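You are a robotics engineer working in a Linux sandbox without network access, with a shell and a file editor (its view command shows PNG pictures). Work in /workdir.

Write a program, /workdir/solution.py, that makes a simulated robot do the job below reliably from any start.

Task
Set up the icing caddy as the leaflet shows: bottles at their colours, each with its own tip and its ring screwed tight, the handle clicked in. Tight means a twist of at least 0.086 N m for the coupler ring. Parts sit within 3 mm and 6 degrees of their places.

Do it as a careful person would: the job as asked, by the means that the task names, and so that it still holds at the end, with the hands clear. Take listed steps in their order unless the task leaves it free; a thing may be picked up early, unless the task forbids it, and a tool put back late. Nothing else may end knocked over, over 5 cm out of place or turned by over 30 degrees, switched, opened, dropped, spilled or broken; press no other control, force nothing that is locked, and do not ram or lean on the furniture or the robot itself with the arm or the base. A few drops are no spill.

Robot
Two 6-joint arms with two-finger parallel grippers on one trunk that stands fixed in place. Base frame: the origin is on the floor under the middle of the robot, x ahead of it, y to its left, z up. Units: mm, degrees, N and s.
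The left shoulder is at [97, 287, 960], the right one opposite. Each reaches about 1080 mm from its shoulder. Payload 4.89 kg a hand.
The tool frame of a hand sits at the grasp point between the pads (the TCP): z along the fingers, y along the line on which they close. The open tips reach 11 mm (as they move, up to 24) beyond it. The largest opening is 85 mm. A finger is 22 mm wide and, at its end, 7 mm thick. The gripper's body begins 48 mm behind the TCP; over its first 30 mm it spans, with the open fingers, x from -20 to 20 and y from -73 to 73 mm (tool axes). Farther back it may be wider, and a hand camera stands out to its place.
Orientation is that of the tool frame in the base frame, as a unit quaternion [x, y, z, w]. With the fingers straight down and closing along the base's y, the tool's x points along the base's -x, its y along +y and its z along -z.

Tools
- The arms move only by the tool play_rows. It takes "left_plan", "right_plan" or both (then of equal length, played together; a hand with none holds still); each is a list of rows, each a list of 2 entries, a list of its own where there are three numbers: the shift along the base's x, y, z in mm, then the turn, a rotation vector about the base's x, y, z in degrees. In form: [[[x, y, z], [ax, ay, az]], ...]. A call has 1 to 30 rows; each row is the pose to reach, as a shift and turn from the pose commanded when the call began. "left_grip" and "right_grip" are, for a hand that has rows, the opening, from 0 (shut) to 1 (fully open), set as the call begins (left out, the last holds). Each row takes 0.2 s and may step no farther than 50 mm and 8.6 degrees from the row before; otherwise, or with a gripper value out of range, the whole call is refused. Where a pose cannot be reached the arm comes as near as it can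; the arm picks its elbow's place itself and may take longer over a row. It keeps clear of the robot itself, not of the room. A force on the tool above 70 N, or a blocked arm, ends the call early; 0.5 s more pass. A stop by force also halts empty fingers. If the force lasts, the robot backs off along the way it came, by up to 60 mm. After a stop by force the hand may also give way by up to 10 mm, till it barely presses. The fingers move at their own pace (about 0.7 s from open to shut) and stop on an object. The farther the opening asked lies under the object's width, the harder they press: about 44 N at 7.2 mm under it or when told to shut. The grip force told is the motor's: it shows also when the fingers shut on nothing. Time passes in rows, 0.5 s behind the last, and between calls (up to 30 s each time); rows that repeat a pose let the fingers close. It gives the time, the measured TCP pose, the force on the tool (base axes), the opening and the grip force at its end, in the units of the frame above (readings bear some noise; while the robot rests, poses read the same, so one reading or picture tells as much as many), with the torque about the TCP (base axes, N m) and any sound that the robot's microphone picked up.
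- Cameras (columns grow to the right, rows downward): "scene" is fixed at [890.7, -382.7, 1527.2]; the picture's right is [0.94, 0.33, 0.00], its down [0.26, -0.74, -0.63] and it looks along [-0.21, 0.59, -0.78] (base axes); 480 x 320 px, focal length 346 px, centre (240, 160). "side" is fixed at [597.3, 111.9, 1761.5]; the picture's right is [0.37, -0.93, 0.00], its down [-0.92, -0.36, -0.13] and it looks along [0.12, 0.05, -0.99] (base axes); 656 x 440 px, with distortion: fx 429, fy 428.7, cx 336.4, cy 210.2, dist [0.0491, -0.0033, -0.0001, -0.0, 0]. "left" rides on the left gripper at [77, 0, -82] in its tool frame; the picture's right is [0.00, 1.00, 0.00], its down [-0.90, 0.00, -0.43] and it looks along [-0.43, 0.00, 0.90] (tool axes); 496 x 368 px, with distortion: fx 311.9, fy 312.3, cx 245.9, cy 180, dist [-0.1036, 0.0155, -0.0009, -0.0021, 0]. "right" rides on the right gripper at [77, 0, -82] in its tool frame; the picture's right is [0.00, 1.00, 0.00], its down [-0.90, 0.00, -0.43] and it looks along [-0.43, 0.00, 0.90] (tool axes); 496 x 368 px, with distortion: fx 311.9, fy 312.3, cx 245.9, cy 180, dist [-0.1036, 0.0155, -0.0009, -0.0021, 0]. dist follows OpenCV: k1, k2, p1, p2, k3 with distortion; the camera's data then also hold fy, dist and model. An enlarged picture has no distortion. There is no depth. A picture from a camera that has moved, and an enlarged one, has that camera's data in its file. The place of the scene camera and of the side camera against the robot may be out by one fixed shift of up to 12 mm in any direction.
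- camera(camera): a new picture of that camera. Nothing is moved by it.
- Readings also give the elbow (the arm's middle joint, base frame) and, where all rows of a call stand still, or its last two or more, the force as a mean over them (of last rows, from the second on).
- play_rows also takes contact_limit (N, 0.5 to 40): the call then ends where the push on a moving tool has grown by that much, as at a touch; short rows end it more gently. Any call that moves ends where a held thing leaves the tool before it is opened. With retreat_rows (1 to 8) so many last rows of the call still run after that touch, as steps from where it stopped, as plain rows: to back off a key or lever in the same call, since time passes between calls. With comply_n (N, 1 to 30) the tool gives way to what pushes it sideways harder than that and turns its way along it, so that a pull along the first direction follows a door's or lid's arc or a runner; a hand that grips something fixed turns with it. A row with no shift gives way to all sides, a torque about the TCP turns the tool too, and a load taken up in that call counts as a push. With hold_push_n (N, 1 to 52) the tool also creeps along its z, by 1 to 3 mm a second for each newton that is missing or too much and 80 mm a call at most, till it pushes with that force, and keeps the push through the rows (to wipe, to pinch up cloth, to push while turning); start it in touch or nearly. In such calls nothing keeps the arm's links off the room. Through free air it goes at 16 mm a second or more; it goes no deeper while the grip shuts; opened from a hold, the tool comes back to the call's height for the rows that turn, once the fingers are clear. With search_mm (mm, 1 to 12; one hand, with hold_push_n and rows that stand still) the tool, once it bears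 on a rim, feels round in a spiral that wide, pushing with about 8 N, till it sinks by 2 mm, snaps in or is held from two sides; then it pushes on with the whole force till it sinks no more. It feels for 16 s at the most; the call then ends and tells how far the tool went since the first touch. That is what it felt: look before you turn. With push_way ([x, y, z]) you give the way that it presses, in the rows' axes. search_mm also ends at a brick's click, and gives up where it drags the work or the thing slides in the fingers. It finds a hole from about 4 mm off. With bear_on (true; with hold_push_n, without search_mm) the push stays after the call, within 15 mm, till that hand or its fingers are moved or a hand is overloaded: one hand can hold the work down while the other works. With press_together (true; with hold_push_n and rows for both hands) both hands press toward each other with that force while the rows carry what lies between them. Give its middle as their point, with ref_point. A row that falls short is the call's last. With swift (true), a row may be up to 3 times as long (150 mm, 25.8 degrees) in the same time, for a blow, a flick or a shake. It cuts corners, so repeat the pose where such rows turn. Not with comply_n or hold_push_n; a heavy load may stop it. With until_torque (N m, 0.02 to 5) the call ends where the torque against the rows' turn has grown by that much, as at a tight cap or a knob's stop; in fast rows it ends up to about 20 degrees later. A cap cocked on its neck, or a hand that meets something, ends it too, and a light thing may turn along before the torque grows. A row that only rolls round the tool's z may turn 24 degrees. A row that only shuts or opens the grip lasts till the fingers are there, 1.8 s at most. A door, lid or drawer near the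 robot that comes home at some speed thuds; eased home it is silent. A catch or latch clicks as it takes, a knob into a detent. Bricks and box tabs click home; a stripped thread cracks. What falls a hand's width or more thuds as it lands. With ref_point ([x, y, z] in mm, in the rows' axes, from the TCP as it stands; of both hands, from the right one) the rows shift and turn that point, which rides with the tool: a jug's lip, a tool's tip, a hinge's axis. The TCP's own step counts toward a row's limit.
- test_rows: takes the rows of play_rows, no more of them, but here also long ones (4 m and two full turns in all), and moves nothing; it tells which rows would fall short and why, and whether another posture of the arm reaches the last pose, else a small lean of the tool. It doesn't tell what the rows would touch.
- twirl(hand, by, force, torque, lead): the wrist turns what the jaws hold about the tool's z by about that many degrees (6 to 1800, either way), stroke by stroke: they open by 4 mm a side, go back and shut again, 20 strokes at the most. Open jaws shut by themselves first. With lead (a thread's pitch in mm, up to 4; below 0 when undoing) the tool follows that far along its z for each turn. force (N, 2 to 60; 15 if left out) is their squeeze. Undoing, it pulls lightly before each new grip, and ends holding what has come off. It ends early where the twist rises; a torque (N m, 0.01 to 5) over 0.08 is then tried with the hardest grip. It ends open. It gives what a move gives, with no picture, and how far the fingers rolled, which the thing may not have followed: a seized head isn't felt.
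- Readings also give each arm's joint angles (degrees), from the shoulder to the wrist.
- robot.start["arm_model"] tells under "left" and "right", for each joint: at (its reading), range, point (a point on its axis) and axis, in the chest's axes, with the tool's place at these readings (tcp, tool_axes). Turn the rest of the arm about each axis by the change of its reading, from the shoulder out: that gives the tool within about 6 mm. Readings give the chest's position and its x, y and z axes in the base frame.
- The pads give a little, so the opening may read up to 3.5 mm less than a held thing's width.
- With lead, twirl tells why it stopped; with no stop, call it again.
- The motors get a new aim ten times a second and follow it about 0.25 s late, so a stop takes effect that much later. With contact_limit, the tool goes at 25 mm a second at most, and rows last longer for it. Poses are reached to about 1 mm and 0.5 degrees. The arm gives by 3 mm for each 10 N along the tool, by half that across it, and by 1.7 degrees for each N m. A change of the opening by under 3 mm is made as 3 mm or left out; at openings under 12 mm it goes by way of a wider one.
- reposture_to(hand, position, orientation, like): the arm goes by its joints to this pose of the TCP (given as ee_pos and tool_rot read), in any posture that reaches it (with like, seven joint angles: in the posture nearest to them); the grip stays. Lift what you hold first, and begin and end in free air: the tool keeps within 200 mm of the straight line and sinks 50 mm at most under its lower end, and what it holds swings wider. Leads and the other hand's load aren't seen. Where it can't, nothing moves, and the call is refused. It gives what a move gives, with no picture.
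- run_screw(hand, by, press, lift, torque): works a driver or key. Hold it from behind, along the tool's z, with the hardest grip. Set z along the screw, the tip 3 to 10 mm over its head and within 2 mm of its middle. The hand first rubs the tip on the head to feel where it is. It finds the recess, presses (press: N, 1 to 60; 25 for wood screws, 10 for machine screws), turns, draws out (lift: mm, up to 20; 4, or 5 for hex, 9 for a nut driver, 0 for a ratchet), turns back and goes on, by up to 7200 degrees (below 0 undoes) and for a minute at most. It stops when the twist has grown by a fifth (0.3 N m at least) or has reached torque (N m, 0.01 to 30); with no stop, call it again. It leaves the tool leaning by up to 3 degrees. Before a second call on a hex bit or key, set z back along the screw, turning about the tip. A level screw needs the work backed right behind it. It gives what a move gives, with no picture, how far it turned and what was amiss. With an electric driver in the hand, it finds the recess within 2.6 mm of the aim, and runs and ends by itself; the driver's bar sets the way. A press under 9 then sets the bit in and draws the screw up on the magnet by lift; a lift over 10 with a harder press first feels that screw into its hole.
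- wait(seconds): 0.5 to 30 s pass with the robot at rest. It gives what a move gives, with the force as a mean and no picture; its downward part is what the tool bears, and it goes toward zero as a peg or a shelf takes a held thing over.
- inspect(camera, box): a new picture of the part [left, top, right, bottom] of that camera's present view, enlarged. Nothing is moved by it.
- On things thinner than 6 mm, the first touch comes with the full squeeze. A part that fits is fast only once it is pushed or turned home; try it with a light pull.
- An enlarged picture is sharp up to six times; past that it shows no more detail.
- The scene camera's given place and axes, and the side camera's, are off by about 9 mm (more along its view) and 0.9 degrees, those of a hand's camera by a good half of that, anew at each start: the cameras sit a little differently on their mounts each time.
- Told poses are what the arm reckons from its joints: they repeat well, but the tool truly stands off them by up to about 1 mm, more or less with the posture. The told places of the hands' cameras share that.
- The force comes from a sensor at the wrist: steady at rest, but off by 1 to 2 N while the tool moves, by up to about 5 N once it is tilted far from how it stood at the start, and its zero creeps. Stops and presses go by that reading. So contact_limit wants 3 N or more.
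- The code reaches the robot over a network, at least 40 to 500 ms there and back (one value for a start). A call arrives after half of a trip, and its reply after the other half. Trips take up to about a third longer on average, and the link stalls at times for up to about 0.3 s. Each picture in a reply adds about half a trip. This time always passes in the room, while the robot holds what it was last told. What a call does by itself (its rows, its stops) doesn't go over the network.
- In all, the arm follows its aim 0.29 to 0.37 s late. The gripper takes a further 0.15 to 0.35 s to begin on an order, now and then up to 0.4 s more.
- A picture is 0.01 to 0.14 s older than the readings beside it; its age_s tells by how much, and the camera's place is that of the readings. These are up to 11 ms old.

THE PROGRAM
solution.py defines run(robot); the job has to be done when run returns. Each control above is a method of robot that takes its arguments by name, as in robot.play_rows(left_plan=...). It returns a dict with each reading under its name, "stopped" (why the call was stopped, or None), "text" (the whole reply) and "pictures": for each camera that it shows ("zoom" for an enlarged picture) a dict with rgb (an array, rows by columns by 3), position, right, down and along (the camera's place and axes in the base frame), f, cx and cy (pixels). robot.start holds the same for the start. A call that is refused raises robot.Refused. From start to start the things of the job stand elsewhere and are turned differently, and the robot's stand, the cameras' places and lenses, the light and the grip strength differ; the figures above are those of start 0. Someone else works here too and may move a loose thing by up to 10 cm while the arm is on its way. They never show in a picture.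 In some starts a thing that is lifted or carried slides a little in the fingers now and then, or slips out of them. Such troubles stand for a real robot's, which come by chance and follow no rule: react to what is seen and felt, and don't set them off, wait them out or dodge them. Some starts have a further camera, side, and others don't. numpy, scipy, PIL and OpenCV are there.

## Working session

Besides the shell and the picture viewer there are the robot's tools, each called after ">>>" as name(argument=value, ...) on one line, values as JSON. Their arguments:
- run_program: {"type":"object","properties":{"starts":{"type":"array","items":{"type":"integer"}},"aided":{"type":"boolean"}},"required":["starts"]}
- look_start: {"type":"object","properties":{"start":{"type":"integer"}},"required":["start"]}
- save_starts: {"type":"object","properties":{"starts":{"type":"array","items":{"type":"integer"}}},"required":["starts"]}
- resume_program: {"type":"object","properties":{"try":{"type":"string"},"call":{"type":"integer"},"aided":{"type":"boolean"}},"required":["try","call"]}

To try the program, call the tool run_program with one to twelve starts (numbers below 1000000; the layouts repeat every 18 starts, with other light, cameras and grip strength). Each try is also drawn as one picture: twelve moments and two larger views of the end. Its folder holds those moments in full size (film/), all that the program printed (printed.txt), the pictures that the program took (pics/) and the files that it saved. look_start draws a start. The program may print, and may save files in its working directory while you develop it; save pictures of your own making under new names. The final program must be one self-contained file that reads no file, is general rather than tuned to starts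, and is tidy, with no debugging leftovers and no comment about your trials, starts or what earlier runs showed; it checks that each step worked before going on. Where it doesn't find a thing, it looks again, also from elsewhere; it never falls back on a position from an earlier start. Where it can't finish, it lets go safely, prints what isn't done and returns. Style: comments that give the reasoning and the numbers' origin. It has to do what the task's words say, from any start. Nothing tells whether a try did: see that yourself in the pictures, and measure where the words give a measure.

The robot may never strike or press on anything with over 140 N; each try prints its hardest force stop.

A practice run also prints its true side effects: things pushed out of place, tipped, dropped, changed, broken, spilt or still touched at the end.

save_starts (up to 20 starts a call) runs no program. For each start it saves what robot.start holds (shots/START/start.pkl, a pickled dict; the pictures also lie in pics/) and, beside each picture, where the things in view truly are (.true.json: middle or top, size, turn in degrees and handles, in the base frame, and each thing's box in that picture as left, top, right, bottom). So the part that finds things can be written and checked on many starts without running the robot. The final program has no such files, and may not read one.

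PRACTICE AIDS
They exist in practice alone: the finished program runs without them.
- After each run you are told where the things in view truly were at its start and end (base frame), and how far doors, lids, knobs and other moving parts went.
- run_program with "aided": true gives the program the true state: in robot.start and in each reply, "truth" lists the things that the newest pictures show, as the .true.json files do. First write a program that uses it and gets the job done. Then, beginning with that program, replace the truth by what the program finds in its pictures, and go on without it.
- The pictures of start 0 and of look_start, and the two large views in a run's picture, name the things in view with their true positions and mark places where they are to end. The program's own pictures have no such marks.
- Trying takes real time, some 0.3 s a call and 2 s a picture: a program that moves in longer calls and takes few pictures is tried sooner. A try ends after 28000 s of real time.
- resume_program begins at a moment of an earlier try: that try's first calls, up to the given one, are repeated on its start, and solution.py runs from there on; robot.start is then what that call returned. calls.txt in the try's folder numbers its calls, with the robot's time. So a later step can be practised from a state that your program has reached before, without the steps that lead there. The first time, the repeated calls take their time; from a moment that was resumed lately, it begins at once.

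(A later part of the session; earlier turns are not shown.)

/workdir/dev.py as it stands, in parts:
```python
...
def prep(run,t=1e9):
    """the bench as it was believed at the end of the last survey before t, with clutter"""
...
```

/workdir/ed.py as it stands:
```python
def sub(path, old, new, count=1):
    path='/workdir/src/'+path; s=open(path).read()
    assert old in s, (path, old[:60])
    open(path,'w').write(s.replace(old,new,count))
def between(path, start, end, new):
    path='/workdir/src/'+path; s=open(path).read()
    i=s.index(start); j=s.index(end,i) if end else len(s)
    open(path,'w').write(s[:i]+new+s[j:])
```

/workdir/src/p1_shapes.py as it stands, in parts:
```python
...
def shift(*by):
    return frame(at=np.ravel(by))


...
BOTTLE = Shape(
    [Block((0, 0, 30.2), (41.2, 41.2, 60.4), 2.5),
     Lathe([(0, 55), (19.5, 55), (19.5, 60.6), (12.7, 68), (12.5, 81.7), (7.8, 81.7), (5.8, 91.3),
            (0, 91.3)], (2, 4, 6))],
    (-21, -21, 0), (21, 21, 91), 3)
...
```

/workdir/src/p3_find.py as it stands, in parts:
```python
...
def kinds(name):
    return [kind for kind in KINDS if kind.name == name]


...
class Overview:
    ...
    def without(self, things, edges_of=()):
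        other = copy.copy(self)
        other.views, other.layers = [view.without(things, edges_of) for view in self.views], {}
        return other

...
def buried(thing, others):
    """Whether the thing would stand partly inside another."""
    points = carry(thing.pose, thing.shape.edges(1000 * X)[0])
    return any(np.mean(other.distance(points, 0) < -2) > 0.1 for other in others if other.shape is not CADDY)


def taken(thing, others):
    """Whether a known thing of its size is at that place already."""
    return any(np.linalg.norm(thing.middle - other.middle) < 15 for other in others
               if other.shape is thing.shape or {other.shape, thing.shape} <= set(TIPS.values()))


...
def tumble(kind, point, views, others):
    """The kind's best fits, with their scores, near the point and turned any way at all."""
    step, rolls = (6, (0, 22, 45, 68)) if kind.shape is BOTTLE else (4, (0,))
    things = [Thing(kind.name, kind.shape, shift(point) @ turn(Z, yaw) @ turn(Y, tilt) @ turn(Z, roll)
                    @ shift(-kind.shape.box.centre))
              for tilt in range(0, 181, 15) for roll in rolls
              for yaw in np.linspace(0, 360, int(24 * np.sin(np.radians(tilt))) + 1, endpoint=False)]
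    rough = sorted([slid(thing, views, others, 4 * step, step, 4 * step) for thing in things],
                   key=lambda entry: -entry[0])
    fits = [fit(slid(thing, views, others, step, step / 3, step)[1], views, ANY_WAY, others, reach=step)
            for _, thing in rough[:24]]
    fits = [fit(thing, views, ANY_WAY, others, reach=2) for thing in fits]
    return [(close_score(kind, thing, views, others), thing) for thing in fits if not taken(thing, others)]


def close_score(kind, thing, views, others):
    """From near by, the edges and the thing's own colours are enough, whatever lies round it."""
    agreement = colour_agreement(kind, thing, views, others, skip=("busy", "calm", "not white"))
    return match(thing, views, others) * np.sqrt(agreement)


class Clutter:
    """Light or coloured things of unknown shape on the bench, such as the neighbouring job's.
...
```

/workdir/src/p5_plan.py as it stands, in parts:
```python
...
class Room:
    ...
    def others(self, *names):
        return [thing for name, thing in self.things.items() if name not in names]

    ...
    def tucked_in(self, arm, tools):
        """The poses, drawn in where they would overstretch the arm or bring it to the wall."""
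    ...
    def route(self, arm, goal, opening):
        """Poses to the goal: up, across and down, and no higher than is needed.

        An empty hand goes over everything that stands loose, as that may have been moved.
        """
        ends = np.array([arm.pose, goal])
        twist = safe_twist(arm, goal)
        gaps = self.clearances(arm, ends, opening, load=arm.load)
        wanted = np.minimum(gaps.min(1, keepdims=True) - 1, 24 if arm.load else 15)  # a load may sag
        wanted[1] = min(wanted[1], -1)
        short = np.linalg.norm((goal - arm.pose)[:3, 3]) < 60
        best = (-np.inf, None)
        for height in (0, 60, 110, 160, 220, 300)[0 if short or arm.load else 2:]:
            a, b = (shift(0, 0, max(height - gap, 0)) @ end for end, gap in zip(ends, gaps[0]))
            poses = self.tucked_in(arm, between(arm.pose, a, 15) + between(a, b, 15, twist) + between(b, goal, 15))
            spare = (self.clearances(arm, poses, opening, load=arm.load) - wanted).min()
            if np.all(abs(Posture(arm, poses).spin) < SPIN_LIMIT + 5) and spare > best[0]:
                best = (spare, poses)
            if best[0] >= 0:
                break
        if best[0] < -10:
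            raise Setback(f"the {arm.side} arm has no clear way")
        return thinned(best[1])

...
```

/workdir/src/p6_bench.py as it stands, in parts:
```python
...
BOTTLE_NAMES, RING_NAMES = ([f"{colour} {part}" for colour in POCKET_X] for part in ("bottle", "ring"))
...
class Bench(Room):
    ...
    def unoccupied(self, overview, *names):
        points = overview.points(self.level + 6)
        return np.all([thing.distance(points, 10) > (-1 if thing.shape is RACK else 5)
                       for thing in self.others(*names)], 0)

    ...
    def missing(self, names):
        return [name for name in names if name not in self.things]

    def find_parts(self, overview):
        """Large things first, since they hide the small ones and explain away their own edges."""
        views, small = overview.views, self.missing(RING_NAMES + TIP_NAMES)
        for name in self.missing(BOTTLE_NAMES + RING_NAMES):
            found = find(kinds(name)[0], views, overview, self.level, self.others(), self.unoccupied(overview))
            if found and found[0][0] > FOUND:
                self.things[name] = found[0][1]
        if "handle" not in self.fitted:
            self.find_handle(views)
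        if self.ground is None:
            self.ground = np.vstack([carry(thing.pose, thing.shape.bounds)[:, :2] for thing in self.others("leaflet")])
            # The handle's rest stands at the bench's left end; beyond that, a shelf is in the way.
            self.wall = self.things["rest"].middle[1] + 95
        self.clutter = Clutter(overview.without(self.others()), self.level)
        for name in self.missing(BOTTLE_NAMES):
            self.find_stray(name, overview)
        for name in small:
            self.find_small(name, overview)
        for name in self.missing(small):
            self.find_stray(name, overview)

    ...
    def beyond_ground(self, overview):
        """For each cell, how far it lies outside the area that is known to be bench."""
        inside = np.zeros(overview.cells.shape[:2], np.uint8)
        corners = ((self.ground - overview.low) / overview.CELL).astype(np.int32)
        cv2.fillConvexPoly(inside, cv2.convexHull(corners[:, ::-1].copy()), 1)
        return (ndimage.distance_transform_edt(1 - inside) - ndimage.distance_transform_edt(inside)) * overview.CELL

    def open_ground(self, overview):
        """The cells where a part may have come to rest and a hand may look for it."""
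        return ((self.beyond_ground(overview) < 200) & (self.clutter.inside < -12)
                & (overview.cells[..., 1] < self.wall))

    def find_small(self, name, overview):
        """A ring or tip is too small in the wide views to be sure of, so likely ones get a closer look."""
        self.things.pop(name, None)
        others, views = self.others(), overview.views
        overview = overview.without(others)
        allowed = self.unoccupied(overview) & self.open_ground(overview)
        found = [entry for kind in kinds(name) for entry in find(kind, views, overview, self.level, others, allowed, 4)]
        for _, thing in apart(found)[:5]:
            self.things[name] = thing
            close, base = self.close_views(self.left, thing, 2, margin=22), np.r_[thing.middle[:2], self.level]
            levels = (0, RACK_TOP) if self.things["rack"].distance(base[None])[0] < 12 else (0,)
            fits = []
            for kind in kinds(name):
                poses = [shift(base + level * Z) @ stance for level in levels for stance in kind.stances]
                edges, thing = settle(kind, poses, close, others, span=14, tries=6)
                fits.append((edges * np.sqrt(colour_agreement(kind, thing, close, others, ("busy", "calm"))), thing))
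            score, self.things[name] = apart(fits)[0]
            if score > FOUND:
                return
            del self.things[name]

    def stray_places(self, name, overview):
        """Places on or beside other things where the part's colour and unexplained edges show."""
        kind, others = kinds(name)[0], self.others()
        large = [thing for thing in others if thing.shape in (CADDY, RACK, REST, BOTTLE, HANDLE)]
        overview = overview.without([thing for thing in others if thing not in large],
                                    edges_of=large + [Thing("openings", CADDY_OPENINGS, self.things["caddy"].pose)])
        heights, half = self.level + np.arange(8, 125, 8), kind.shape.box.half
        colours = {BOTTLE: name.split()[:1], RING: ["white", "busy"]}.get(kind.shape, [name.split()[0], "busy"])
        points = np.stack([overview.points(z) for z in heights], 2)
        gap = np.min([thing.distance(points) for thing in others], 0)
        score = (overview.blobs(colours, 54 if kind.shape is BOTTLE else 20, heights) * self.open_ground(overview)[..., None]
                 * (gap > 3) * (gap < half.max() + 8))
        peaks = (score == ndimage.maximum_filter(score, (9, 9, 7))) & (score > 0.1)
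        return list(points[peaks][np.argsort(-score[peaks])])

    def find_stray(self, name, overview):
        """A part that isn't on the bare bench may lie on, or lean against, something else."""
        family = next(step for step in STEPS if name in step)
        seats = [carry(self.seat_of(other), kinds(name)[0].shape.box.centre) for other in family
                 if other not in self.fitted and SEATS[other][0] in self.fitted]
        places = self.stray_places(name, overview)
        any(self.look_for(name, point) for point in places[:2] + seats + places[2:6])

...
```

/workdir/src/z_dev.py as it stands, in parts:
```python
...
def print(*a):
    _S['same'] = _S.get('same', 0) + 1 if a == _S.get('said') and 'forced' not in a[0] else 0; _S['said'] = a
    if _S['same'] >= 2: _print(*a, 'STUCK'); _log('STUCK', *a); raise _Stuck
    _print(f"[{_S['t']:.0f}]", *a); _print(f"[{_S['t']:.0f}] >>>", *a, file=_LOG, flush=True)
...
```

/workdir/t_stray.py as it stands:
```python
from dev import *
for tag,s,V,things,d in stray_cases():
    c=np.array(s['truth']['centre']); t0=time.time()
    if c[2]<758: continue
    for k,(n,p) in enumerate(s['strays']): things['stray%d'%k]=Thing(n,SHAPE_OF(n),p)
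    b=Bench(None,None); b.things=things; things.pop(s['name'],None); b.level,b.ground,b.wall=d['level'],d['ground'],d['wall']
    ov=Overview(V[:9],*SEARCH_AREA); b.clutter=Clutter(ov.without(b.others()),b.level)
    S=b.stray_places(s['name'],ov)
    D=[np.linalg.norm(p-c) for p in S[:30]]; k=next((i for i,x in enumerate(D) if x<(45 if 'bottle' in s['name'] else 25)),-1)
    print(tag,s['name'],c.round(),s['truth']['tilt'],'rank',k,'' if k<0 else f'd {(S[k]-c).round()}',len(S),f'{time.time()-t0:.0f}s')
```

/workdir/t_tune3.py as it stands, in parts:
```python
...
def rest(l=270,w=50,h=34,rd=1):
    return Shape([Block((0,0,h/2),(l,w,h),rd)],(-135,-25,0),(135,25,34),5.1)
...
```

>>> run_program(starts=[61,62,63,64,65,66], aided=true)

```text
start 61: the program ran to its end; ended at 1302 s after 578 calls; force stops 0; side effects: none; picture: runs/022_start61/film.png
truly, at the start (base frame, mm): pink icing bottle middle [877.0, 382.0, 785.0], turned -85.0 degrees; silver icing tip middle [957.0, -34.0, 767.0], turned -121.0 degrees; green icing bottle middle [736.0, 383.0, 785.0], turned 140.0 degrees; gold icing tip middle [773.0, -109.0, 757.0], turned -5.0 degrees; blue icing bottle middle [991.0, 266.0, 785.0], turned -141.0 degrees; black icing tip middle [866.0, -2.0, 757.0], turned 20.0 degrees; coupler ring middle [744.0, 124.0, 748.0], turned 50.0 degrees; coupler ring middle [753.0, 59.0, 748.0], turned -69.0 degrees; coupler ring middle [718.0, -43.0, 748.0], turned -30.0 degrees; caddy handle middle [849.0, 479.0, 819.0], turned -2.0 degrees; glass storage jar middle [469.0, 661.0, 1030.0], turned 9.0 degrees; handle rest middle [849.0, 479.0, 757.0], turned -92.0 degrees; golden syrup bottle middle [328.0, 633.0, 1031.0], turned -1.0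 degrees; icing caddy middle [886.0, 200.0, 760.0], turned -90.0 degrees; tape spool middle [858.0, -372.0, 825.0], turned 155.0 degrees; empty core middle [858.0, -372.0, 824.0], turned 108.0 degrees
truly, at the end (base frame, mm): pink icing bottle middle [886.0, 266.0, 797.0], turned -180.0 degrees; silver icing tip middle [885.0, 266.0, 851.0], turned -92.0 degrees; green icing bottle middle [886.0, 200.0, 797.0], turned 91.0 degrees; gold icing tip middle [886.0, 200.0, 851.0], turned -28.0 degrees; blue icing bottle middle [886.0, 134.0, 797.0], turned -180.0 degrees; black icing tip middle [886.0, 134.0, 851.0], turned 21.0 degrees; coupler ring middle [886.0, 134.0, 830.0], turned 28.0 degrees; coupler ring middle [886.0, 200.0, 830.0], turned -121.0 degrees; coupler ring middle [886.0, 266.0, 830.0], turned 38.0 degrees; caddy handle middle [885.0, 200.0, 836.0], turned -90.0 degrees; glass storage jar middle [469.0, 661.0, 1030.0], turned 9.0 degrees; golden syrup bottle middle [328.0, 633.0, 1031.0], turned -1.0 degrees
[249] Setback: forced drop.
[517] Setback: forced drop.
[1302] The caddy is set up.

start 62: the program ran to its end; ended at 4926 s after 1671 calls; force stops 0; side effects: ib ring0 on the floor; ib ring2 on the floor; picture: runs/022_start62/film.png
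truly, at the start (base frame, mm): pink icing bottle middle [777.0, 380.0, 785.0], turned -67.0 degrees; silver icing tip middle [912.0, 55.0, 757.0], turned 97.0 degrees; green icing bottle middle [732.0, 160.0, 785.0], turned 104.0 degrees; gold icing tip middle [831.0, -134.0, 757.0], turned 42.0 degrees; blue icing bottle middle [923.0, 372.0, 785.0], turned 17.0 degrees; black icing tip middle [800.0, 23.0, 757.0], turned 3.0 degrees; coupler ring middle [657.0, 179.0, 748.0], turned 43.0 degrees; coupler ring middle [668.0, -29.0, 748.0], turned 118.0 degrees; coupler ring middle [726.0, -108.0, 748.0], turned -174.0 degrees; caddy handle middle [912.0, 486.0, 819.0], turned 2.0 degrees; lid middle [419.0, 661.0, 1115.0], turned 9.0 degrees; glass storage jar middle [419.0, 661.0, 1030.0], turned 9.0 degrees; golden syrup bottle middle [278.0, 633.0, 1031.0], turned -1.0 degrees; second golden syrup bottle flip lid middle [278.0, 632.0, 1119.0], turned to -0.0 degrees (shut 0.0, open 150.0); tape spool middle [808.0, -372.0, 825.0], turned 155.0 degrees; empty core middle [808.0, -372.0, 824.0], turned 108.0 degrees
truly, at the end (base frame, mm): pink icing bottle middle [836.0, 266.0, 797.0], turned 1.0 degrees; silver icing tip middle [837.0, 266.0, 851.0], turned -113.0 degrees; green icing bottle middle [836.0, 199.0, 797.0], turned 0.0 degrees; gold icing tip middle [836.0, 199.0, 851.0], turned -76.0 degrees; blue icing bottle middle [836.0, 133.0, 797.0], turned 0.0 degrees; black icing tip middle [836.0, 133.0, 851.0], turned -73.0 degrees; coupler ring middle [258.0, 306.0, 8.0], turned 144.0 degrees; coupler ring middle [836.0, 266.0, 830.0], turned 119.0 degrees; coupler ring middle [800.0, -594.0, 17.0], turned 75.0 degrees; caddy handle middle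 [912.0, 486.0, 819.0], turned 2.0 degrees; leaflet middle [1098.0, 204.0, 873.0], turned -94.0 degrees; nozzle stand middle [856.0, -25.0, 751.0], turned -90.0 degrees; icing caddy middle [836.0, 200.0, 760.0], turned -90.0 degrees
truly, parts that move: second golden syrup bottle flip lid turns from 0 (shut) to 150 (open) degrees: -0 at the start, -0 to -0 on the way, -0 at the end
[169] Setback: forced drop.
[425] Setback: forced drop.
[697] Setback: the silver tip isn't where it was.
[885] Setback: the left arm was stopped: stopped in row 12 (left hand): the held thing left the tool; the commanded pose is now the measured one.
[1031] Setback: the left arm was stopped: stopped in row 23 (left hand): the held thing left the tool; the commanded pose is now the measured one.
[1169] Setback: forced drop.
[1525] Setback: forced drop.
[1852] Setback: forced drop.
[2441] Setback: forced drop.
[3284] Setback: forced drop.
[4131] Setback: no hand can get at the green ring.
[4588] Setback: no hand can get at the green ring.
Setback: no hand can get at the green ring. STUCK

start 63: the program ran to its end; ended at 1452 s after 582 calls; force stops 0; side effects: none; picture: runs/022_start63/film.png
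truly, at the start (base frame, mm): pink icing bottle middle [730.0, 385.0, 785.0], turned -78.0 degrees; silver icing tip middle [729.0, 119.0, 757.0], turned 16.0 degrees; green icing bottle middle [676.0, 283.0, 785.0], turned 66.0 degrees; gold icing tip middle [908.0, -99.0, 767.0], turned -23.0 degrees; blue icing bottle middle [869.0, 398.0, 785.0], turned -105.0 degrees; black icing tip middle [901.0, 23.0, 767.0], turned -83.0 degrees; coupler ring middle [690.0, -2.0, 748.0], turned 9.0 degrees; coupler ring middle [832.0, -73.0, 748.0], turned -76.0 degrees; coupler ring middle [720.0, -92.0, 748.0], turned 10.0 degrees; caddy handle middle [798.0, 471.0, 819.0], turned -1.0 degrees; lid middle [419.0, 661.0, 1115.0], turned 9.0 degrees; glass storage jar middle [419.0, 661.0, 1030.0], turned 9.0 degrees; golden syrup bottle middle [278.0, 633.0, 1031.0], turned -1.0 degrees; tape spool middle [808.0, -372.0, 825.0], turned 155.0 degrees; empty core middle [808.0, -372.0, 824.0], turned 108.0 degrees; handle rest middle [798.0, 471.0, 757.0], turned -91.0 degrees
truly, at the end (base frame, mm): pink icing bottle middle [836.0, 266.0, 797.0], turned -179.0 degrees; silver icing tip middle [836.0, 266.0, 851.0], turned 17.0 degrees; green icing bottle middle [836.0, 200.0, 797.0], turned 0.0 degrees; gold icing tip middle [836.0, 200.0, 851.0], turned -39.0 degrees; blue icing bottle middle [836.0, 134.0, 797.0], turned -179.0 degrees; black icing tip middle [835.0, 134.0, 851.0], turned -127.0 degrees; coupler ring middle [836.0, 266.0, 830.0], turned -9.0 degrees; coupler ring middle [836.0, 134.0, 830.0], turned -35.0 degrees; coupler ring middle [836.0, 200.0, 830.0], turned 71.0 degrees; caddy handle middle [835.0, 200.0, 836.0], turned -90.0 degrees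; lid middle [419.0, 661.0, 1115.0], turned 9.0 degrees; glass storage jar middle [419.0, 661.0, 1030.0], turned 9.0 degrees; golden syrup bottle middle [278.0, 633.0, 1031.0], turned -1.0 degrees
[226] Setback: forced drop.
[1074] Setback: the fingers didn't close on the green ring.
[1452] The caddy is set up.

start 64: the program ran to its end; ended at 1566 s after 693 calls; force stops 0; side effects: none; picture: runs/022_start64/film.png
truly, at the start (base frame, mm): pink icing bottle middle [826.0, 428.0, 785.0], turned -96.0 degrees; silver icing tip middle [799.0, -15.0, 757.0], turned 176.0 degrees; green icing bottle middle [741.0, 418.0, 785.0], turned 158.0 degrees; gold icing tip middle [938.0, -135.0, 757.0], turned 97.0 degrees; blue icing bottle middle [1023.0, 430.0, 785.0], turned -84.0 degrees; black icing tip middle [856.0, 75.0, 767.0], turned -90.0 degrees; coupler ring middle [677.0, 117.0, 748.0], turned 120.0 degrees; coupler ring middle [713.0, 43.0, 748.0], turned 136.0 degrees; coupler ring middle [773.0, 74.0, 748.0], turned 172.0 degrees; caddy handle middle [806.0, 548.0, 819.0], turned 0.0 degrees; glass storage jar middle [419.0, 711.0, 1030.0], turned 9.0 degrees; golden syrup bottle middle [278.0, 683.0, 1031.0], turned -1.0 degrees; handle rest middle [807.0, 548.0, 757.0], turned -90.0 degrees; nozzle stand middle [856.0, 25.0, 751.0], turned -90.0 degrees; tape spool middle [808.0, -322.0, 825.0], turned 155.0 degrees; empty core middle [808.0, -322.0, 824.0], turned 108.0 degrees
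truly, at the end (base frame, mm): pink icing bottle middle [835.0, 317.0, 797.0], turned -90.0 degrees; silver icing tip middle [835.0, 316.0, 851.0], turned 23.0 degrees; green icing bottle middle [835.0, 250.0, 797.0], turned 90.0 degrees; gold icing tip middle [835.0, 250.0, 851.0], turned 112.0 degrees; blue icing bottle middle [836.0, 185.0, 797.0], turned -89.0 degrees; black icing tip middle [836.0, 185.0, 851.0], turned -120.0 degrees; coupler ring middle [836.0, 185.0, 830.0], turned -109.0 degrees; coupler ring middle [835.0, 317.0, 830.0], turned -96.0 degrees; coupler ring middle [835.0, 250.0, 830.0], turned 124.0 degrees; caddy handle middle [835.0, 250.0, 836.0], turned -90.0 degrees; glass storage jar middle [419.0, 711.0, 1030.0], turned 9.0 degrees; golden syrup bottle middle [278.0, 683.0, 1031.0], turned -1.0 degrees
[209] Setback: forced drop.
[472] Setback: forced drop.
[683] Setback: forced drop.
[1566] The caddy is set up.

start 65: the program ran to its end; ended at 2150 s after 767 calls; force stops 0; side effects: none; picture: runs/022_start65/film.png
truly, at the start (base frame, mm): pink icing bottle middle [818.0, 386.0, 785.0], turned -115.0 degrees; silver icing tip middle [803.0, 31.0, 757.0], turned -57.0 degrees; green icing bottle middle [671.0, 237.0, 785.0], turned -162.0 degrees; gold icing tip middle [920.0, -5.0, 757.0], turned 27.0 degrees; blue icing bottle middle [930.0, 282.0, 785.0], turned -127.0 degrees; black icing tip middle [928.0, 80.0, 757.0], turned -179.0 degrees; coupler ring middle [717.0, 82.0, 748.0], turned 2.0 degrees; coupler ring middle [727.0, -61.0, 748.0], turned -97.0 degrees; coupler ring middle [758.0, -128.0, 748.0], turned -110.0 degrees; caddy handle middle [901.0, 467.0, 819.0], turned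 -2.0 degrees; icing caddy middle [836.0, 200.0, 760.0], turned -90.0 degrees; handle rest middle [901.0, 467.0, 757.0], turned -92.0 degrees; tape spool middle [808.0, -372.0, 825.0], turned 155.0 degrees; empty core middle [808.0, -372.0, 824.0], turned 108.0 degrees; nozzle stand middle [856.0, -25.0, 751.0], turned -90.0 degrees; wide tape dispenser middle [776.0, -389.0, 797.0], turned -90.0 degrees
truly, at the end (base frame, mm): pink icing bottle middle [835.0, 266.0, 797.0], turned 90.0 degrees; silver icing tip middle [836.0, 266.0, 851.0], turned -75.0 degrees; green icing bottle middle [836.0, 200.0, 797.0], turned 90.0 degrees; gold icing tip middle [836.0, 200.0, 851.0], turned 21.0 degrees; blue icing bottle middle [835.0, 134.0, 797.0], turned -90.0 degrees; black icing tip middle [835.0, 134.0, 851.0], turned 148.0 degrees; coupler ring middle [835.0, 266.0, 830.0], turned -37.0 degrees; coupler ring middle [836.0, 200.0, 830.0], turned -110.0 degrees; coupler ring middle [835.0, 134.0, 830.0], turned -42.0 degrees; caddy handle middle [835.0, 200.0, 836.0], turned -90.0 degrees; glass storage jar middle [419.0, 661.0, 1030.0], turned 9.0 degrees
[178] Setback: forced drop.
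[379] Setback: forced drop.
[652] Setback: the pink bottle isn't in sight.
[979] Setback: the pink bottle isn't in sight.
[1820] Setback: forced drop.
[2150] The caddy is set up.

start 66: the program ran to its end; ended at 1880 s after 740 calls; force stops 0; side effects: none; picture: runs/022_start66/film.png
truly, at the start (base frame, mm): pink icing bottle middle [732.0, 408.0, 785.0], turned -79.0 degrees; silver icing tip middle [800.0, -28.0, 757.0], turned -102.0 degrees; green icing bottle middle [735.0, 322.0, 785.0], turned -57.0 degrees; gold icing tip middle [791.0, -135.0, 757.0], turned 160.0 degrees; blue icing bottle middle [954.0, 276.0, 785.0], turned -115.0 degrees; black icing tip middle [954.0, 146.0, 767.0], turned 129.0 degrees; coupler ring middle [693.0, 176.0, 748.0], turned 46.0 degrees; coupler ring middle [665.0, -35.0, 748.0], turned -131.0 degrees; coupler ring middle [712.0, -100.0, 748.0], turned 72.0 degrees; caddy handle middle [808.0, 490.0, 819.0], turned -1.0 degrees; glass storage jar middle [419.0, 661.0, 1030.0], turned 9.0 degrees; golden syrup bottle middle [278.0, 633.0, 1031.0], turned -1.0 degrees; icing caddy middle [836.0, 200.0, 760.0], turned -90.0 degrees; tape spool middle [808.0, -372.0, 825.0], turned 155.0 degrees; empty core middle [808.0, -372.0, 824.0], turned 108.0 degrees; nozzle stand middle [945.0, 80.0, 751.0], turned -89.0 degrees
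truly, at the end (base frame, mm): pink icing bottle middle [836.0, 266.0, 797.0], turned -180.0 degrees; silver icing tip middle [835.0, 266.0, 851.0], turned -86.0 degrees; green icing bottle middle [836.0, 200.0, 797.0], turned -180.0 degrees; gold icing tip middle [836.0, 200.0, 851.0], turned -60.0 degrees; blue icing bottle middle [836.0, 134.0, 797.0], turned -89.0 degrees; black icing tip middle [836.0, 134.0, 851.0], turned 68.0 degrees; coupler ring middle [836.0, 200.0, 830.0], turned 10.0 degrees; coupler ring middle [836.0, 266.0, 830.0], turned -63.0 degrees; coupler ring middle [836.0, 134.0, 830.0], turned 38.0 degrees; caddy handle middle [836.0, 200.0, 836.0], turned -90.0 degrees; glass storage jar middle [419.0, 661.0, 1030.0], turned 9.0 degrees; golden syrup bottle middle [278.0, 633.0, 1031.0], turned -1.0 degrees
[357] Setback: forced drop.
[528] Setback: forced drop.
[938] Setback: forced drop.
[1880] The caddy is set up.
```

```bash
cd /workdir; for s in 61 63 64 65 66; do echo == $s; grep -E "FORCED|ADOPT|LOST|UNFIT|tumble|>>>|TAKE" runs/022_start$s/log.txt | grep -A4 -E "FORCED|>>> Setback: the" | grep -v "^--\|forced drop" | cut -c1-190; done
```

```text
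== 61
[246] FORCED DROP green bottle [886.  196.8 931.7]
[314]   tumble green bottle seed [885. 199. 798.] -> [885.5 199.2 797. ] tilt 0 score 0.45 #27 TRUE [886.0, 200.0, 797.0] 0
[314] ADOPTED green bottle
[419] TAKE black tip left cost 5.4 open 32 lean 12 yaw -15 -> lean 12 yaw -16 [885.  133.2 834. ]
[514] FORCED DROP gold tip [884.1 201.5 878.1]
[582]   tumble gold tip seed [886. 199. 851.] -> [885.6 199.6 850.6] tilt 0 score 0.48 #57 TRUE [886.0, 200.0, 851.0] 0
[582] ADOPTED gold tip
[631] TAKE blue ring left cost 5.5 open 52 lean 6 yaw -30 -> lean 6 yaw -44 [885.7 133.5 827.2]
== 63
[222] FORCED DROP pink bottle [827.1 272.4 876.3]
[299]   tumble pink bottle seed [836. 266. 797.] -> [836.4 265.9 797. ] tilt 0 score 0.40 #22 TRUE [836.0, 266.0, 797.0] 0
[299] ADOPTED pink bottle
[414] TAKE green bottle left cost 2.0 open 60 lean 0 yaw -25 -> lean 0 yaw -90 [835.9 199.9 751.7]
[1074] >>> Setback: the fingers didn't close on the green ring.
[1142] TAKE green ring left cost 5.8 open 52 lean 6 yaw -30 -> lean 6 yaw 45 [835.2 201.1 826.8]
[1370] TAKE handle left cost 6.4 open 50 lean 35 yaw 7 -> lean 35 yaw -82 [835.8 199.8 759.5]
[1452] >>> The caddy is set up.
== 64
[206] FORCED DROP pink bottle [825.7 428.7 862.5]
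[335] TAKE pink bottle left cost 2.0 open 60 lean 0 yaw -3 -> lean 0 yaw -0 [835.9 315.7 752. ]
[377] TAKE green bottle left cost 2.1 open 60 lean 0 yaw -22 -> lean 0 yaw -90 [835.7 249.9 751.5]
[413] TAKE black tip left cost 9.4 open 32 lean 12 yaw 30 -> lean 12 yaw 0 [836.2 183.2 833.3]
[468] FORCED DROP silver tip [825.1 258.4 928.4]
[586] TAKE silver tip left cost 5.3 open 32 lean 12 yaw 0 -> lean 12 yaw 15 [836.2 315.3 834.3]
[624] TAKE gold tip left cost 14.2 open 26 lean 40 yaw -30 -> lean 40 yaw -14 [835.9 249.7 833.6]
[659] TAKE blue ring left cost 5.4 open 52 lean 6 yaw -15 -> lean 6 yaw -46 [836.6 183.4 826.3]
[680] FORCED DROP blue ring [718.8 132.7 927.7]
[770] TAKE pink ring left cost 6.0 open 52 lean 6 yaw -90 -> lean 6 yaw 45 [836.5 315.6 826.8]
[974] TAKE green ring left cost 5.9 open 52 lean 6 yaw 15 -> lean 6 yaw -30 [835.1 249.7 826.4]
[1175] TAKE blue ring left cost 23.7 open 48 lean 25 yaw -15 -> lean 65 yaw -135 [664.  270.  756.9]
== 65
[175] FORCED DROP blue bottle [835.8 134.3 857.5]
[246]   tumble blue bottle seed [836. 134. 797.] -> [836.  134.4 796.8] tilt 0 score 0.43 #17 TRUE [836.0, 134.0, 797.0] 0
[246] ADOPTED blue bottle
[353] TAKE pink bottle left cost 2.0 open 60 lean 12 yaw 64 -> lean 12 yaw -0 [835.6 266.2 751.7]
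[376] FORCED DROP pink bottle [823.1 329.  870.7]
[456]   tumble pink bottle seed [838. 348. 748.] -> [847.4 328.2 724.3] tilt 119 score 0.00 #35 TRUE [826.0, 324.0, 825.0] 0
[504]   tumble pink bottle seed [790. 276. 748.] -> [817.7 290.  762.9] tilt 57 score 0.01 #37 TRUE [831.0, 324.0, 825.0] 0
[611] LOST pink bottle [([831.0, 324.0, 825.0], 0)]
[652] >>> Setback: the pink bottle isn't in sight.
[726]   tumble pink bottle seed [834. 328. 788.] -> [837.6 327.4 792.9] tilt 171 score 0.25 #59 TRUE [831.0, 324.0, 825.0] 0
[776]   tumble pink bottle seed [842. 344. 748.] -> [846.7 326.2 733.9] tilt 117 score 0.00 #61 TRUE [831.0, 324.0, 825.0] 0
[823]   tumble pink bottle seed [790. 276. 748.] -> [816.  291.2 762.9] tilt 56 score 0.01 #63 TRUE [832.0, 324.0, 825.0] 0
[871]   tumble pink bottle seed [790. 272. 748.] -> [814.6 270.9 761.6] tilt 90 score 0.00 #65 TRUE [832.0, 324.0, 825.0] 0
[979] >>> Setback: the pink bottle isn't in sight.
[1052]   tumble pink bottle seed [834. 328. 796.] -> [832.2 324.5 824.9] tilt 0 score 0.45 #82 TRUE [832.0, 324.0, 825.0] 0
[1164] TAKE pink bottle left cost 2.0 open 60 lean 0 yaw 30 -> lean 0 yaw -90 [835.7 266.5 751.4]
[1207] TAKE black tip left cost 5.9 open 32 lean 12 yaw 15 -> lean 12 yaw -15 [836.2 134.  832.7]
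[1248] TAKE silver tip left cost 6.7 open 32 lean 20 yaw 15 -> lean 20 yaw 1 [835.4 267.2 834. ]
[1816] FORCED DROP green ring [823.9 173.  924.3]
[1889]   tumble green ring seed [836. 200. 835.] -> [836.3 200.1 835.5] tilt 0 score 0.43 #145 TRUE [836.0, 200.0, 836.0] 0
[1889] ADOPTED green ring
[2071] TAKE handle left cost 8.8 open 50 lean 35 yaw 169 -> lean 35 yaw 82 [835.6 200.  759.2]
== 66
[353] FORCED DROP silver tip [830.1 265.7 896. ]
[426]   tumble silver tip seed [836. 266. 851.] -> [835.8 266.1 850.4] tilt 0 score 0.53 #38 TRUE [836.0, 266.0, 851.0] 0
[426] ADOPTED silver tip
[500] TAKE gold tip left cost 5.5 open 32 lean 12 yaw -30 -> lean 12 yaw -44 [835.9 200.1 833.8]
[525] FORCED DROP gold tip [832.4 204.2 916.5]
[699]   tumble gold tip seed [774. 164. 747.] -> [771.7 162.3 756.5] tilt 179 score 0.56 #71 TRUE [791.0, -135.0, 757.0] 0
[699] TAKE gold tip left cost 28.9 open 30 lean 45 yaw 7 -> lean 36 yaw 45 [669.9  83.9 750.7]
[867] TAKE gold tip left cost 9.1 open 32 lean 59 yaw -138 -> lean 40 yaw -14 [836.1 200.2 833.7]
[934] FORCED DROP blue ring [799.2  70.4 925.9]
[1037] TAKE pink ring left cost 5.5 open 52 lean 6 yaw -30 -> lean 6 yaw 45 [835.8 266.6 826.5]
[1256] TAKE green ring left cost 5.8 open 52 lean 6 yaw -15 -> lean 6 yaw -46 [835.3 199.8 826.3]
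[1472] TAKE blue ring left cost 22.9 open 48 lean 25 yaw -15 -> lean 65 yaw -135 [656.  186.  756.5]
```

```bash
cd /workdir && grep -E "FORCED|ADOPT|LOST|UNFIT|tumble|>>>|TAKE|left the tool" runs/022_start62/log.txt | grep -v "forced drop" | cut -c1-170 | head -70
```

```text
[146] TAKE blue bottle left cost 1.4 open 60 lean 0 yaw 17 -> lean 0 yaw 0 [835.9 134.1 751.4]
[166] FORCED DROP blue bottle [872.  231.8 869.8]
[244]   tumble blue bottle seed [862. 208. 811.] -> [863.9 207.5 824.8] tilt 0 score 0.54 #17 TRUE [864.0, 207.0, 825.0] 0
[355] TAKE blue bottle left cost 1.4 open 60 lean 0 yaw 5 -> lean 0 yaw 0 [835.8 134.1 751.6]
[399] TAKE pink bottle left cost 1.6 open 60 lean 6 yaw 23 -> lean 6 yaw 0 [835.9 266.2 751.9]
[422] FORCED DROP pink bottle [773.3 379.8 863.7]
[565] TAKE pink bottle left cost 2.0 open 60 lean 6 yaw -75 -> lean 6 yaw 0 [835.8 266.2 751.4]
[608] TAKE green bottle left cost 2.0 open 60 lean 0 yaw 15 -> lean 0 yaw -90 [836.1 200.4 751.1]
[651] TAKE black tip left cost 6.0 open 32 lean 20 yaw 15 -> lean 20 yaw -15 [836.2 133.4 833.1]
[693] TAKE silver tip left cost 6.3 open 32 lean 6 yaw 0 -> lean 6 yaw 1 [836.5 266.6 833.7]
[697] >>> Setback: the silver tip isn't where it was.
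[820] TAKE silver tip left cost 7.5 open 32 lean 6 yaw -150 -> lean 6 yaw 1 [836.7 266.2 833.6]
[865] TAKE gold tip left cost 6.2 open 32 lean 20 yaw -75 -> lean 20 yaw -14 [836.3 199.6 833.3]
[885]     l [828.5 120.3 929.1] F [-0.6  0.   0.8] Tz 0.03 w 12.0 g 0.1 | stopped in row 12 (left hand): the held thing left the tool; the commanded pose is now the measu
[885] >>> Setback: the left arm was stopped: stopped in row 12 (left hand): the held thing left the tool; the commanded pose is now the measured one.
[998] TAKE gold tip left cost 27.7 open 30 lean 0 yaw -126 -> lean 0 yaw 45 [669.9  87.9 750.7]
[1031]     l [682.5  65.4 830.1] F [ 0.3 -0.1  0.3] Tz 0.0 w 15.6 g 0.1 | stopped in row 23 (left hand): the held thing left the tool; the commanded pose is now the measu
[1031] >>> Setback: the left arm was stopped: stopped in row 23 (left hand): the held thing left the tool; the commanded pose is now the measured one.
[1140] TAKE gold tip left cost 11.1 open 32 lean 59 yaw -139 -> lean 40 yaw 1 [836.6 199.7 833.2]
[1166] FORCED DROP gold tip [767.5 120.  883.2]
[1282] TAKE gold tip left cost 27.6 open 30 lean 0 yaw 9 -> lean 0 yaw -135 [661.9  75.9 750.7]
[1446] TAKE gold tip left cost 9.3 open 32 lean 59 yaw -138 -> lean 40 yaw 1 [836.3 199.6 833.6]
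[1498] TAKE blue ring left cost 5.5 open 52 lean 6 yaw -15 -> lean 6 yaw -14 [836.3 133.6 826.6]
[1521] FORCED DROP blue ring [783.  147.  927.1]
[1668]   tumble blue ring seed [854. -64. 755.] -> [863.  -73.1 740. ] tilt 22 score 0.21 #163 TRUE [726.0, -108.0, 748.0] 0
[1691]   tumble blue ring seed [854. -12. 755.] -> [861.9 -21.  742.2] tilt 23 score 0.19 #165 TRUE [726.0, -108.0, 748.0] 0
[1717]   tumble blue ring seed [837. 134. 835.] -> [833.4 130.9 812.3] tilt 131 score 0.26 #167 TRUE [668.0, -29.0, 748.0] 0
[1744]   tumble blue ring seed [837. 266. 835.] -> [834.8 264.5 812.3] tilt 141 score 0.26 #169 TRUE [668.0, -29.0, 748.0] 0
[1770]   tumble blue ring seed [835. 200. 835.] -> [836.8 198.4 812.1] tilt 26 score 0.21 #171 TRUE [668.0, -29.0, 748.0] 0
[1794]   tumble blue ring seed [850.  44. 771.] -> [848.3  33.6 754.4] tilt 130 score 0.17 #173 TRUE [726.0, -108.0, 748.0] 0
[1814]   tumble blue ring seed [838. 528. 747.] -> [809.2 507.4 756.6] tilt 59 score 0.42 #175 TRUE [668.0, -29.0, 748.0] 0
[1814] TAKE pink ring left cost 5.5 open 52 lean 6 yaw -30 -> lean 6 yaw -16 [836.8 266.5 826.3]
[1849] FORCED DROP pink ring [775.7 164.8 927.4]
[2001]   tumble blue ring seed [854.  36. 755.] -> [862.1  32.5 741.6] tilt 44 score 0.24 #196 TRUE [726.0, -108.0, 748.0] 0
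[2024]   tumble blue ring seed [854. -12. 755.] -> [861.1 -22.4 743.1] tilt 53 score 0.19 #198 TRUE [726.0, -108.0, 748.0] 0
[2050]   tumble blue ring seed [836. 134. 835.] -> [833.2 130.5 811.7] tilt 130 score 0.27 #200 TRUE [674.0, 190.0, 748.0] 0
[2077]   tumble blue ring seed [837. 266. 835.] -> [836.3 264.4 811.9] tilt 35 score 0.32 #202 TRUE [674.0, 190.0, 748.0] 0
[2102]   tumble blue ring seed [835. 199. 835.] -> [831.5 200.4 810.3] tilt 137 score 0.26 #204 TRUE [674.0, 190.0, 748.0] 0
[2127]   tumble blue ring seed [854. -64. 755.] -> [866.1 -83.6 737.6] tilt 74 score 0.23 #206 TRUE [726.0, -108.0, 748.0] 0
[2152]   tumble blue ring seed [778. 464. 819.] -> [790.2 456.3 810.1] tilt 59 score 0.08 #208 TRUE [674.0, 190.0, 748.0] 0
[2174]   tumble blue ring seed [822. 140. 827.] -> [834.7 132.5 815. ] tilt 26 score 0.28 #210 TRUE [674.0, 190.0, 748.0] 0
[2192]   tumble blue ring seed [1082.  -28.  851.] -> [1069.6  -15.2  862.8] tilt 94 score 0.18 #212 TRUE [726.0, -108.0, 748.0] 0
[2192] LOST blue ring [([258.0, 306.0, 8.0], 0), ([674.0, 190.0, 748.0], 0), ([726.0, -108.0, 748.0], 0)]
[2192] TAKE pink ring left cost 5.4 open 52 lean 6 yaw -15 -> lean 6 yaw -16 [836.6 266.3 826.6]
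[2414] TAKE green ring left cost 5.5 open 52 lean 6 yaw -30 -> lean 6 yaw -45 [835.3 199.3 826.1]
[2438] FORCED DROP green ring [811.9 128.4 925.3]
[2508] UNFITTED black tip
[2612]   tumble green ring seed [1086.  -12.  795.] -> [1073.3   -1.6  809. ] tilt 95 score 0.47 #252 TRUE [836.0, 266.0, 830.0] 0
[2632]   tumble blue ring seed [858. -12. 755.] -> [862.9 -25.9 739.8] tilt 25 score 0.20 #254 TRUE [836.0, 266.0, 830.0] 0
[2654]   tumble blue ring seed [854. -64. 755.] -> [863.  -75.6 738.2] tilt 12 score 0.25 #256 TRUE [836.0, 266.0, 830.0] 0
[2679]   tumble blue ring seed [836. 134. 835.] -> [832.6 135.2 824.3] tilt 14 score 0.21 #258 TRUE [836.0, 266.0, 830.0] 0
[2704]   tumble blue ring seed [835. 199. 835.] -> [836.6 198.6 812.3] tilt 26 score 0.20 #260 TRUE [836.0, 266.0, 830.0] 0
[2731]   tumble blue ring seed [854.  36. 755.] -> [862.2  32.7 742.2] tilt 45 score 0.24 #262 TRUE [836.0, 266.0, 830.0] 0
[2749]   tumble blue ring seed [1070.  -12.  771.] -> [1080.5   -0.6  783.7] tilt 96 score 0.40 #264 TRUE [836.0, 266.0, 830.0] 0
[2749] TAKE black tip left cost 34.9 open 48 lean 3 yaw 4 -> lean 12 yaw -135 [638.3 199.7 750.6]
[2985]   tumble green ring seed [854. -64. 755.] -> [862.8 -83.5 740.2] tilt 44 score 0.23 #294 TRUE [836.0, 266.0, 830.0] 0
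[3009]   tumble green ring seed [846.  44. 771.] -> [866.7  32.6 751.2] tilt 125 score 0.17 #296 TRUE [836.0, 266.0, 830.0] 0
[3036]   tumble green ring seed [836. 134. 835.] -> [838.1 133.  817.4] tilt 11 score 0.23 #298 TRUE [836.0, 266.0, 830.0] 0
[3062]   tumble green ring seed [835. 199. 835.] -> [836.7 198.6 812.2] tilt 26 score 0.20 #300 TRUE [836.0, 266.0, 830.0] 0
[3086]   tumble green ring seed [854. -12. 755.] -> [863.2 -20.6 740.9] tilt 4 score 0.20 #302 TRUE [836.0, 266.0, 830.0] 0
[3106]   tumble green ring seed [858. 528. 747.] -> [879.7 510.1 756.9] tilt 58 score 0.51 #304 TRUE [836.0, 266.0, 830.0] 0
[3130]   tumble blue ring seed [854. -64. 755.] -> [864.6 -82.8 739.7] tilt 54 score 0.23 #306 TRUE [836.0, 266.0, 830.0] 0
[3153]   tumble blue ring seed [846.  44. 771.] -> [866.8  32.3 751.7] tilt 124 score 0.20 #308 TRUE [836.0, 266.0, 830.0] 0
[3180]   tumble blue ring seed [836. 134. 835.] -> [833.  135.5 823.4] tilt 14 score 0.21 #310 TRUE [836.0, 266.0, 830.0] 0
[3205]   tumble blue ring seed [835. 199. 835.] -> [837.  198.4 811.7] tilt 27 score 0.24 #312 TRUE [836.0, 266.0, 830.0] 0
[3230]   tumble blue ring seed [854. -12. 755.] -> [863.6 -23.7 740.1] tilt 14 score 0.20 #314 TRUE [836.0, 266.0, 830.0] 0
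[3250]   tumble blue ring seed [846. 528. 747.] -> [861.  509.4 756.8] tilt 58 score 0.47 #316 TRUE [836.0, 266.0, 830.0] 0
[3250] TAKE black tip left cost 9.9 open 32 lean 52 yaw -42 -> lean 50 yaw 16 [836.4 133.6 833.5]
[3280] FORCED DROP black tip [715.1 160.1 862.3]
[3445]   tumble green ring seed [854. -12. 755.] -> [863.2 -28.5 739.1] tilt 8 score 0.26 #345 TRUE [836.0, 266.0, 830.0] 0
```

```bash
cd /workdir && grep -B8 -A3 "didn't close" runs/022_start63/log.txt | cut -c1-200; grep -A12 "^\[1142\] TAKE" runs/022_start63/log.txt | cut -c1-200
```

```text
[1043]      back 0.01 at -70.6
[1044]      back 0.02 at -69.6
[1044]   stroke 8 -9.6 F [ 0.   0.  -0.3] T -0.01 0.01 g 22.8
[1052]   refit pink bottle d [-1.2 -0.2  0. ] turn [0.  0.  1.1] m 0.55 #80
[1052]   refit pink ring d [1.5 0.  0.1] turn [0. 0. 0.] m 0.32 #81
[1052]   ring high 0.0
[1052] TAKE green ring left cost 5.8 open 52 lean 6 yaw -30 -> lean 6 yaw 45 [835.  201.3 826.4]
[1062]   refit green ring d [ 0.1 -0.1  0. ] turn [ 0.  0. -0.] m 0.49 #82
[1074] >>> Setback: the fingers didn't close on the green ring.
[1142]   close green ring [634.9 -99.3 748.3] tilt 0 edges 0.50 colour 0.95
[1142]   close green ring [ 633.5 -100.3  748.3] tilt 180 edges 0.24 colour 0.97
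[1142]   close green ring [638.2 -95.9 756.8] tilt 90 edges 0.18 colour 0.37
[1142] TAKE green ring left cost 5.8 open 52 lean 6 yaw -30 -> lean 6 yaw 45 [835.2 201.1 826.8]
[1148]   refit green ring d [-0.1  0.1  0. ] turn [ 0.  0. -0.] m 0.49 #86
[1170]   in hand green ring d [-0.  0. -0.] turn [0. 0. 0.] m 0.55->0.55 w 34.0 g 21.6 #87 TRUE d [-0.3 -0.3 -0.5] tilt 0 (believed 0)
[1170]   refit caddy d [ 0.2 -0.  -0.1] turn [0. 0. 0.] m 0.57 #88
[1170]   refit green bottle d [ 0.2 -0.4 -0. ] turn [0.  0.  0.3] m 0.58 #89
[1170]   refit gold tip d [-0.6 -0.   0. ] turn [ 0. -0.  0.] m 0.47 #90
[1189]     l [836.8 202.4 853.5] F [-0.2 -0.4  0.9] Tz 0.02 w 34.0 g 21.9 | touch 
[1189]   lowered 0.2
[1193]   refit caddy d [0.  0.1 0. ] turn [ 0.  0. -0.] m 0.60 #91
[1193]   refit green ring d [-0.1  0.2  0. ] turn [ 0.  0. -0.] m 0.41 #92
[1193] SCREW green ring
[1200]   refit caddy d [-0.2 -0.3 -0.3] turn [ 0.  0. -0.] m 0.55 #93
[1200]   refit green ring d [ 0.  -0.2  0. ] turn [ 0.  0. -0.] m 0.45 #94
```

```bash
cd /workdir && python - <<'EOF'
from ed import *
sub('p3_find.py','''    return [(close_score(kind, thing, views, others), thing) for thing in fits if not taken(thing, others)]
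''','''    return [(close_score(kind, thing, views, others), thing) for thing in fits
            if not taken(thing, others) and not buried(thing, others)]
''')
sub('p6_bench.py','''        self.clutter = Clutter(overview.without(self.others()), self.level)
        for name in self.missing(BOTTLE_NAMES):
            self.find_stray(name, overview)
''','''        self.clutter = Clutter(overview.without(self.others()), self.level)
        for name in self.missing(BOTTLE_NAMES):
            self.find_stray(name, overview)
            self.clutter = Clutter(overview.without(self.others()), self.level)
''')
between('p6_bench.py','    def open_ground(','    def find_small(','''    def open_ground(self, overview, shape):
        """The cells where a part may have come to rest. A bottle not yet found passes for clutter."""
        return ((self.beyond_ground(overview) < 200) & (overview.cells[..., 1] < self.wall)
                & ((self.clutter.inside < -12) | (shape is BOTTLE)))

''')
sub('p6_bench.py','self.unoccupied(overview) & self.open_ground(overview)','self.unoccupied(overview) & self.open_ground(overview, kinds(name)[0].shape)')
sub('p6_bench.py','self.open_ground(overview)[..., None]','self.open_ground(overview, kind.shape)[..., None]')
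between('p5_plan.py','        for height in (0, 60, 110, 160, 220, 300)','            poses = self.tucked_in(arm, between(arm.pose, a, 15)','''        heights = (0, 60, 110, 160, 220, 300)[0 if short or arm.load else 2:]
        for pair in sorted(itertools.product(heights, heights), key=sum):
            a, b = (shift(0, 0, max(height - gap, 0)) @ end for end, height, gap in zip(ends, pair, gaps[0]))
''')
EOF
python t_stray.py | cut -d' ' -f1-3,7-; cat > t_x.py <<'EOF'
from dev import *
for run,t,name in (('022_start65',430,'pink bottle'),('022_start65',700,'pink bottle'),('022_start62',222,'blue bottle')):
    V,job,b,W,ov=prep(run,t); b.things.pop(name,None)
    tr=[x for v in W for x in v.truth if name.replace(' ',' icing ') in x['name']][-1]
    b.things={n:x for n,x in b.things.items()}
    print(run,[round(v.t) for v in W],tr['centre'],[p.round() for p in b.stray_places(name,ov)[:3]])
EOF
python t_x.py
```

```text
start52#2 blue ring 32 rank 3 d [-11. -11.   0.] 9 2s
start53#0 blue bottle 0 rank 1 d [ -3.  -3. -13.] 4 2s
start53#1 pink bottle 90 rank 0 d [ 2. 12. -5.] 5 2s
start53#2 gold tip 0 rank 0 d [-8. -4. -9.] 14 2s
start59#0 green bottle 90 rank 0 d [37. 21. -5.] 3 2s
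start59#1 black tip 767.] 0 rank 0 d [ -6.  -1. -11.] 8 2s
start59#3 gold tip 180 rank 0 d [ 0.  1. 19.] 7 2s
start60#0 pink bottle 50 rank 0 d [ -3. -16. -21.] 4 2s
start60#1 green bottle 90 rank 0 d [-11.   6. -13.] 3 2s
start60#2 blue ring 180 rank -1  9 2s
start60#3 green ring 0 rank 1 d [-1.  8. 16.] 12 2s
022_start65 [385, 389, 393, 396, 399, 402, 405, 411, 418] [826.0, 324.0, 825.0] [array([838., 348., 748.]), array([790., 276., 748.])]
022_start65 [662, 666, 670, 673, 676, 678, 681, 687, 694] [831.0, 324.0, 825.0] [array([834., 328., 788.]), array([842., 344., 748.]), array([790., 272., 748.])]
022_start62 [176, 180, 184, 187, 190, 193, 196, 202, 210] [864.0, 207.0, 825.0] [array([862., 208., 811.]), array([742., 544., 787.]), array([886., 216., 747.])]
```

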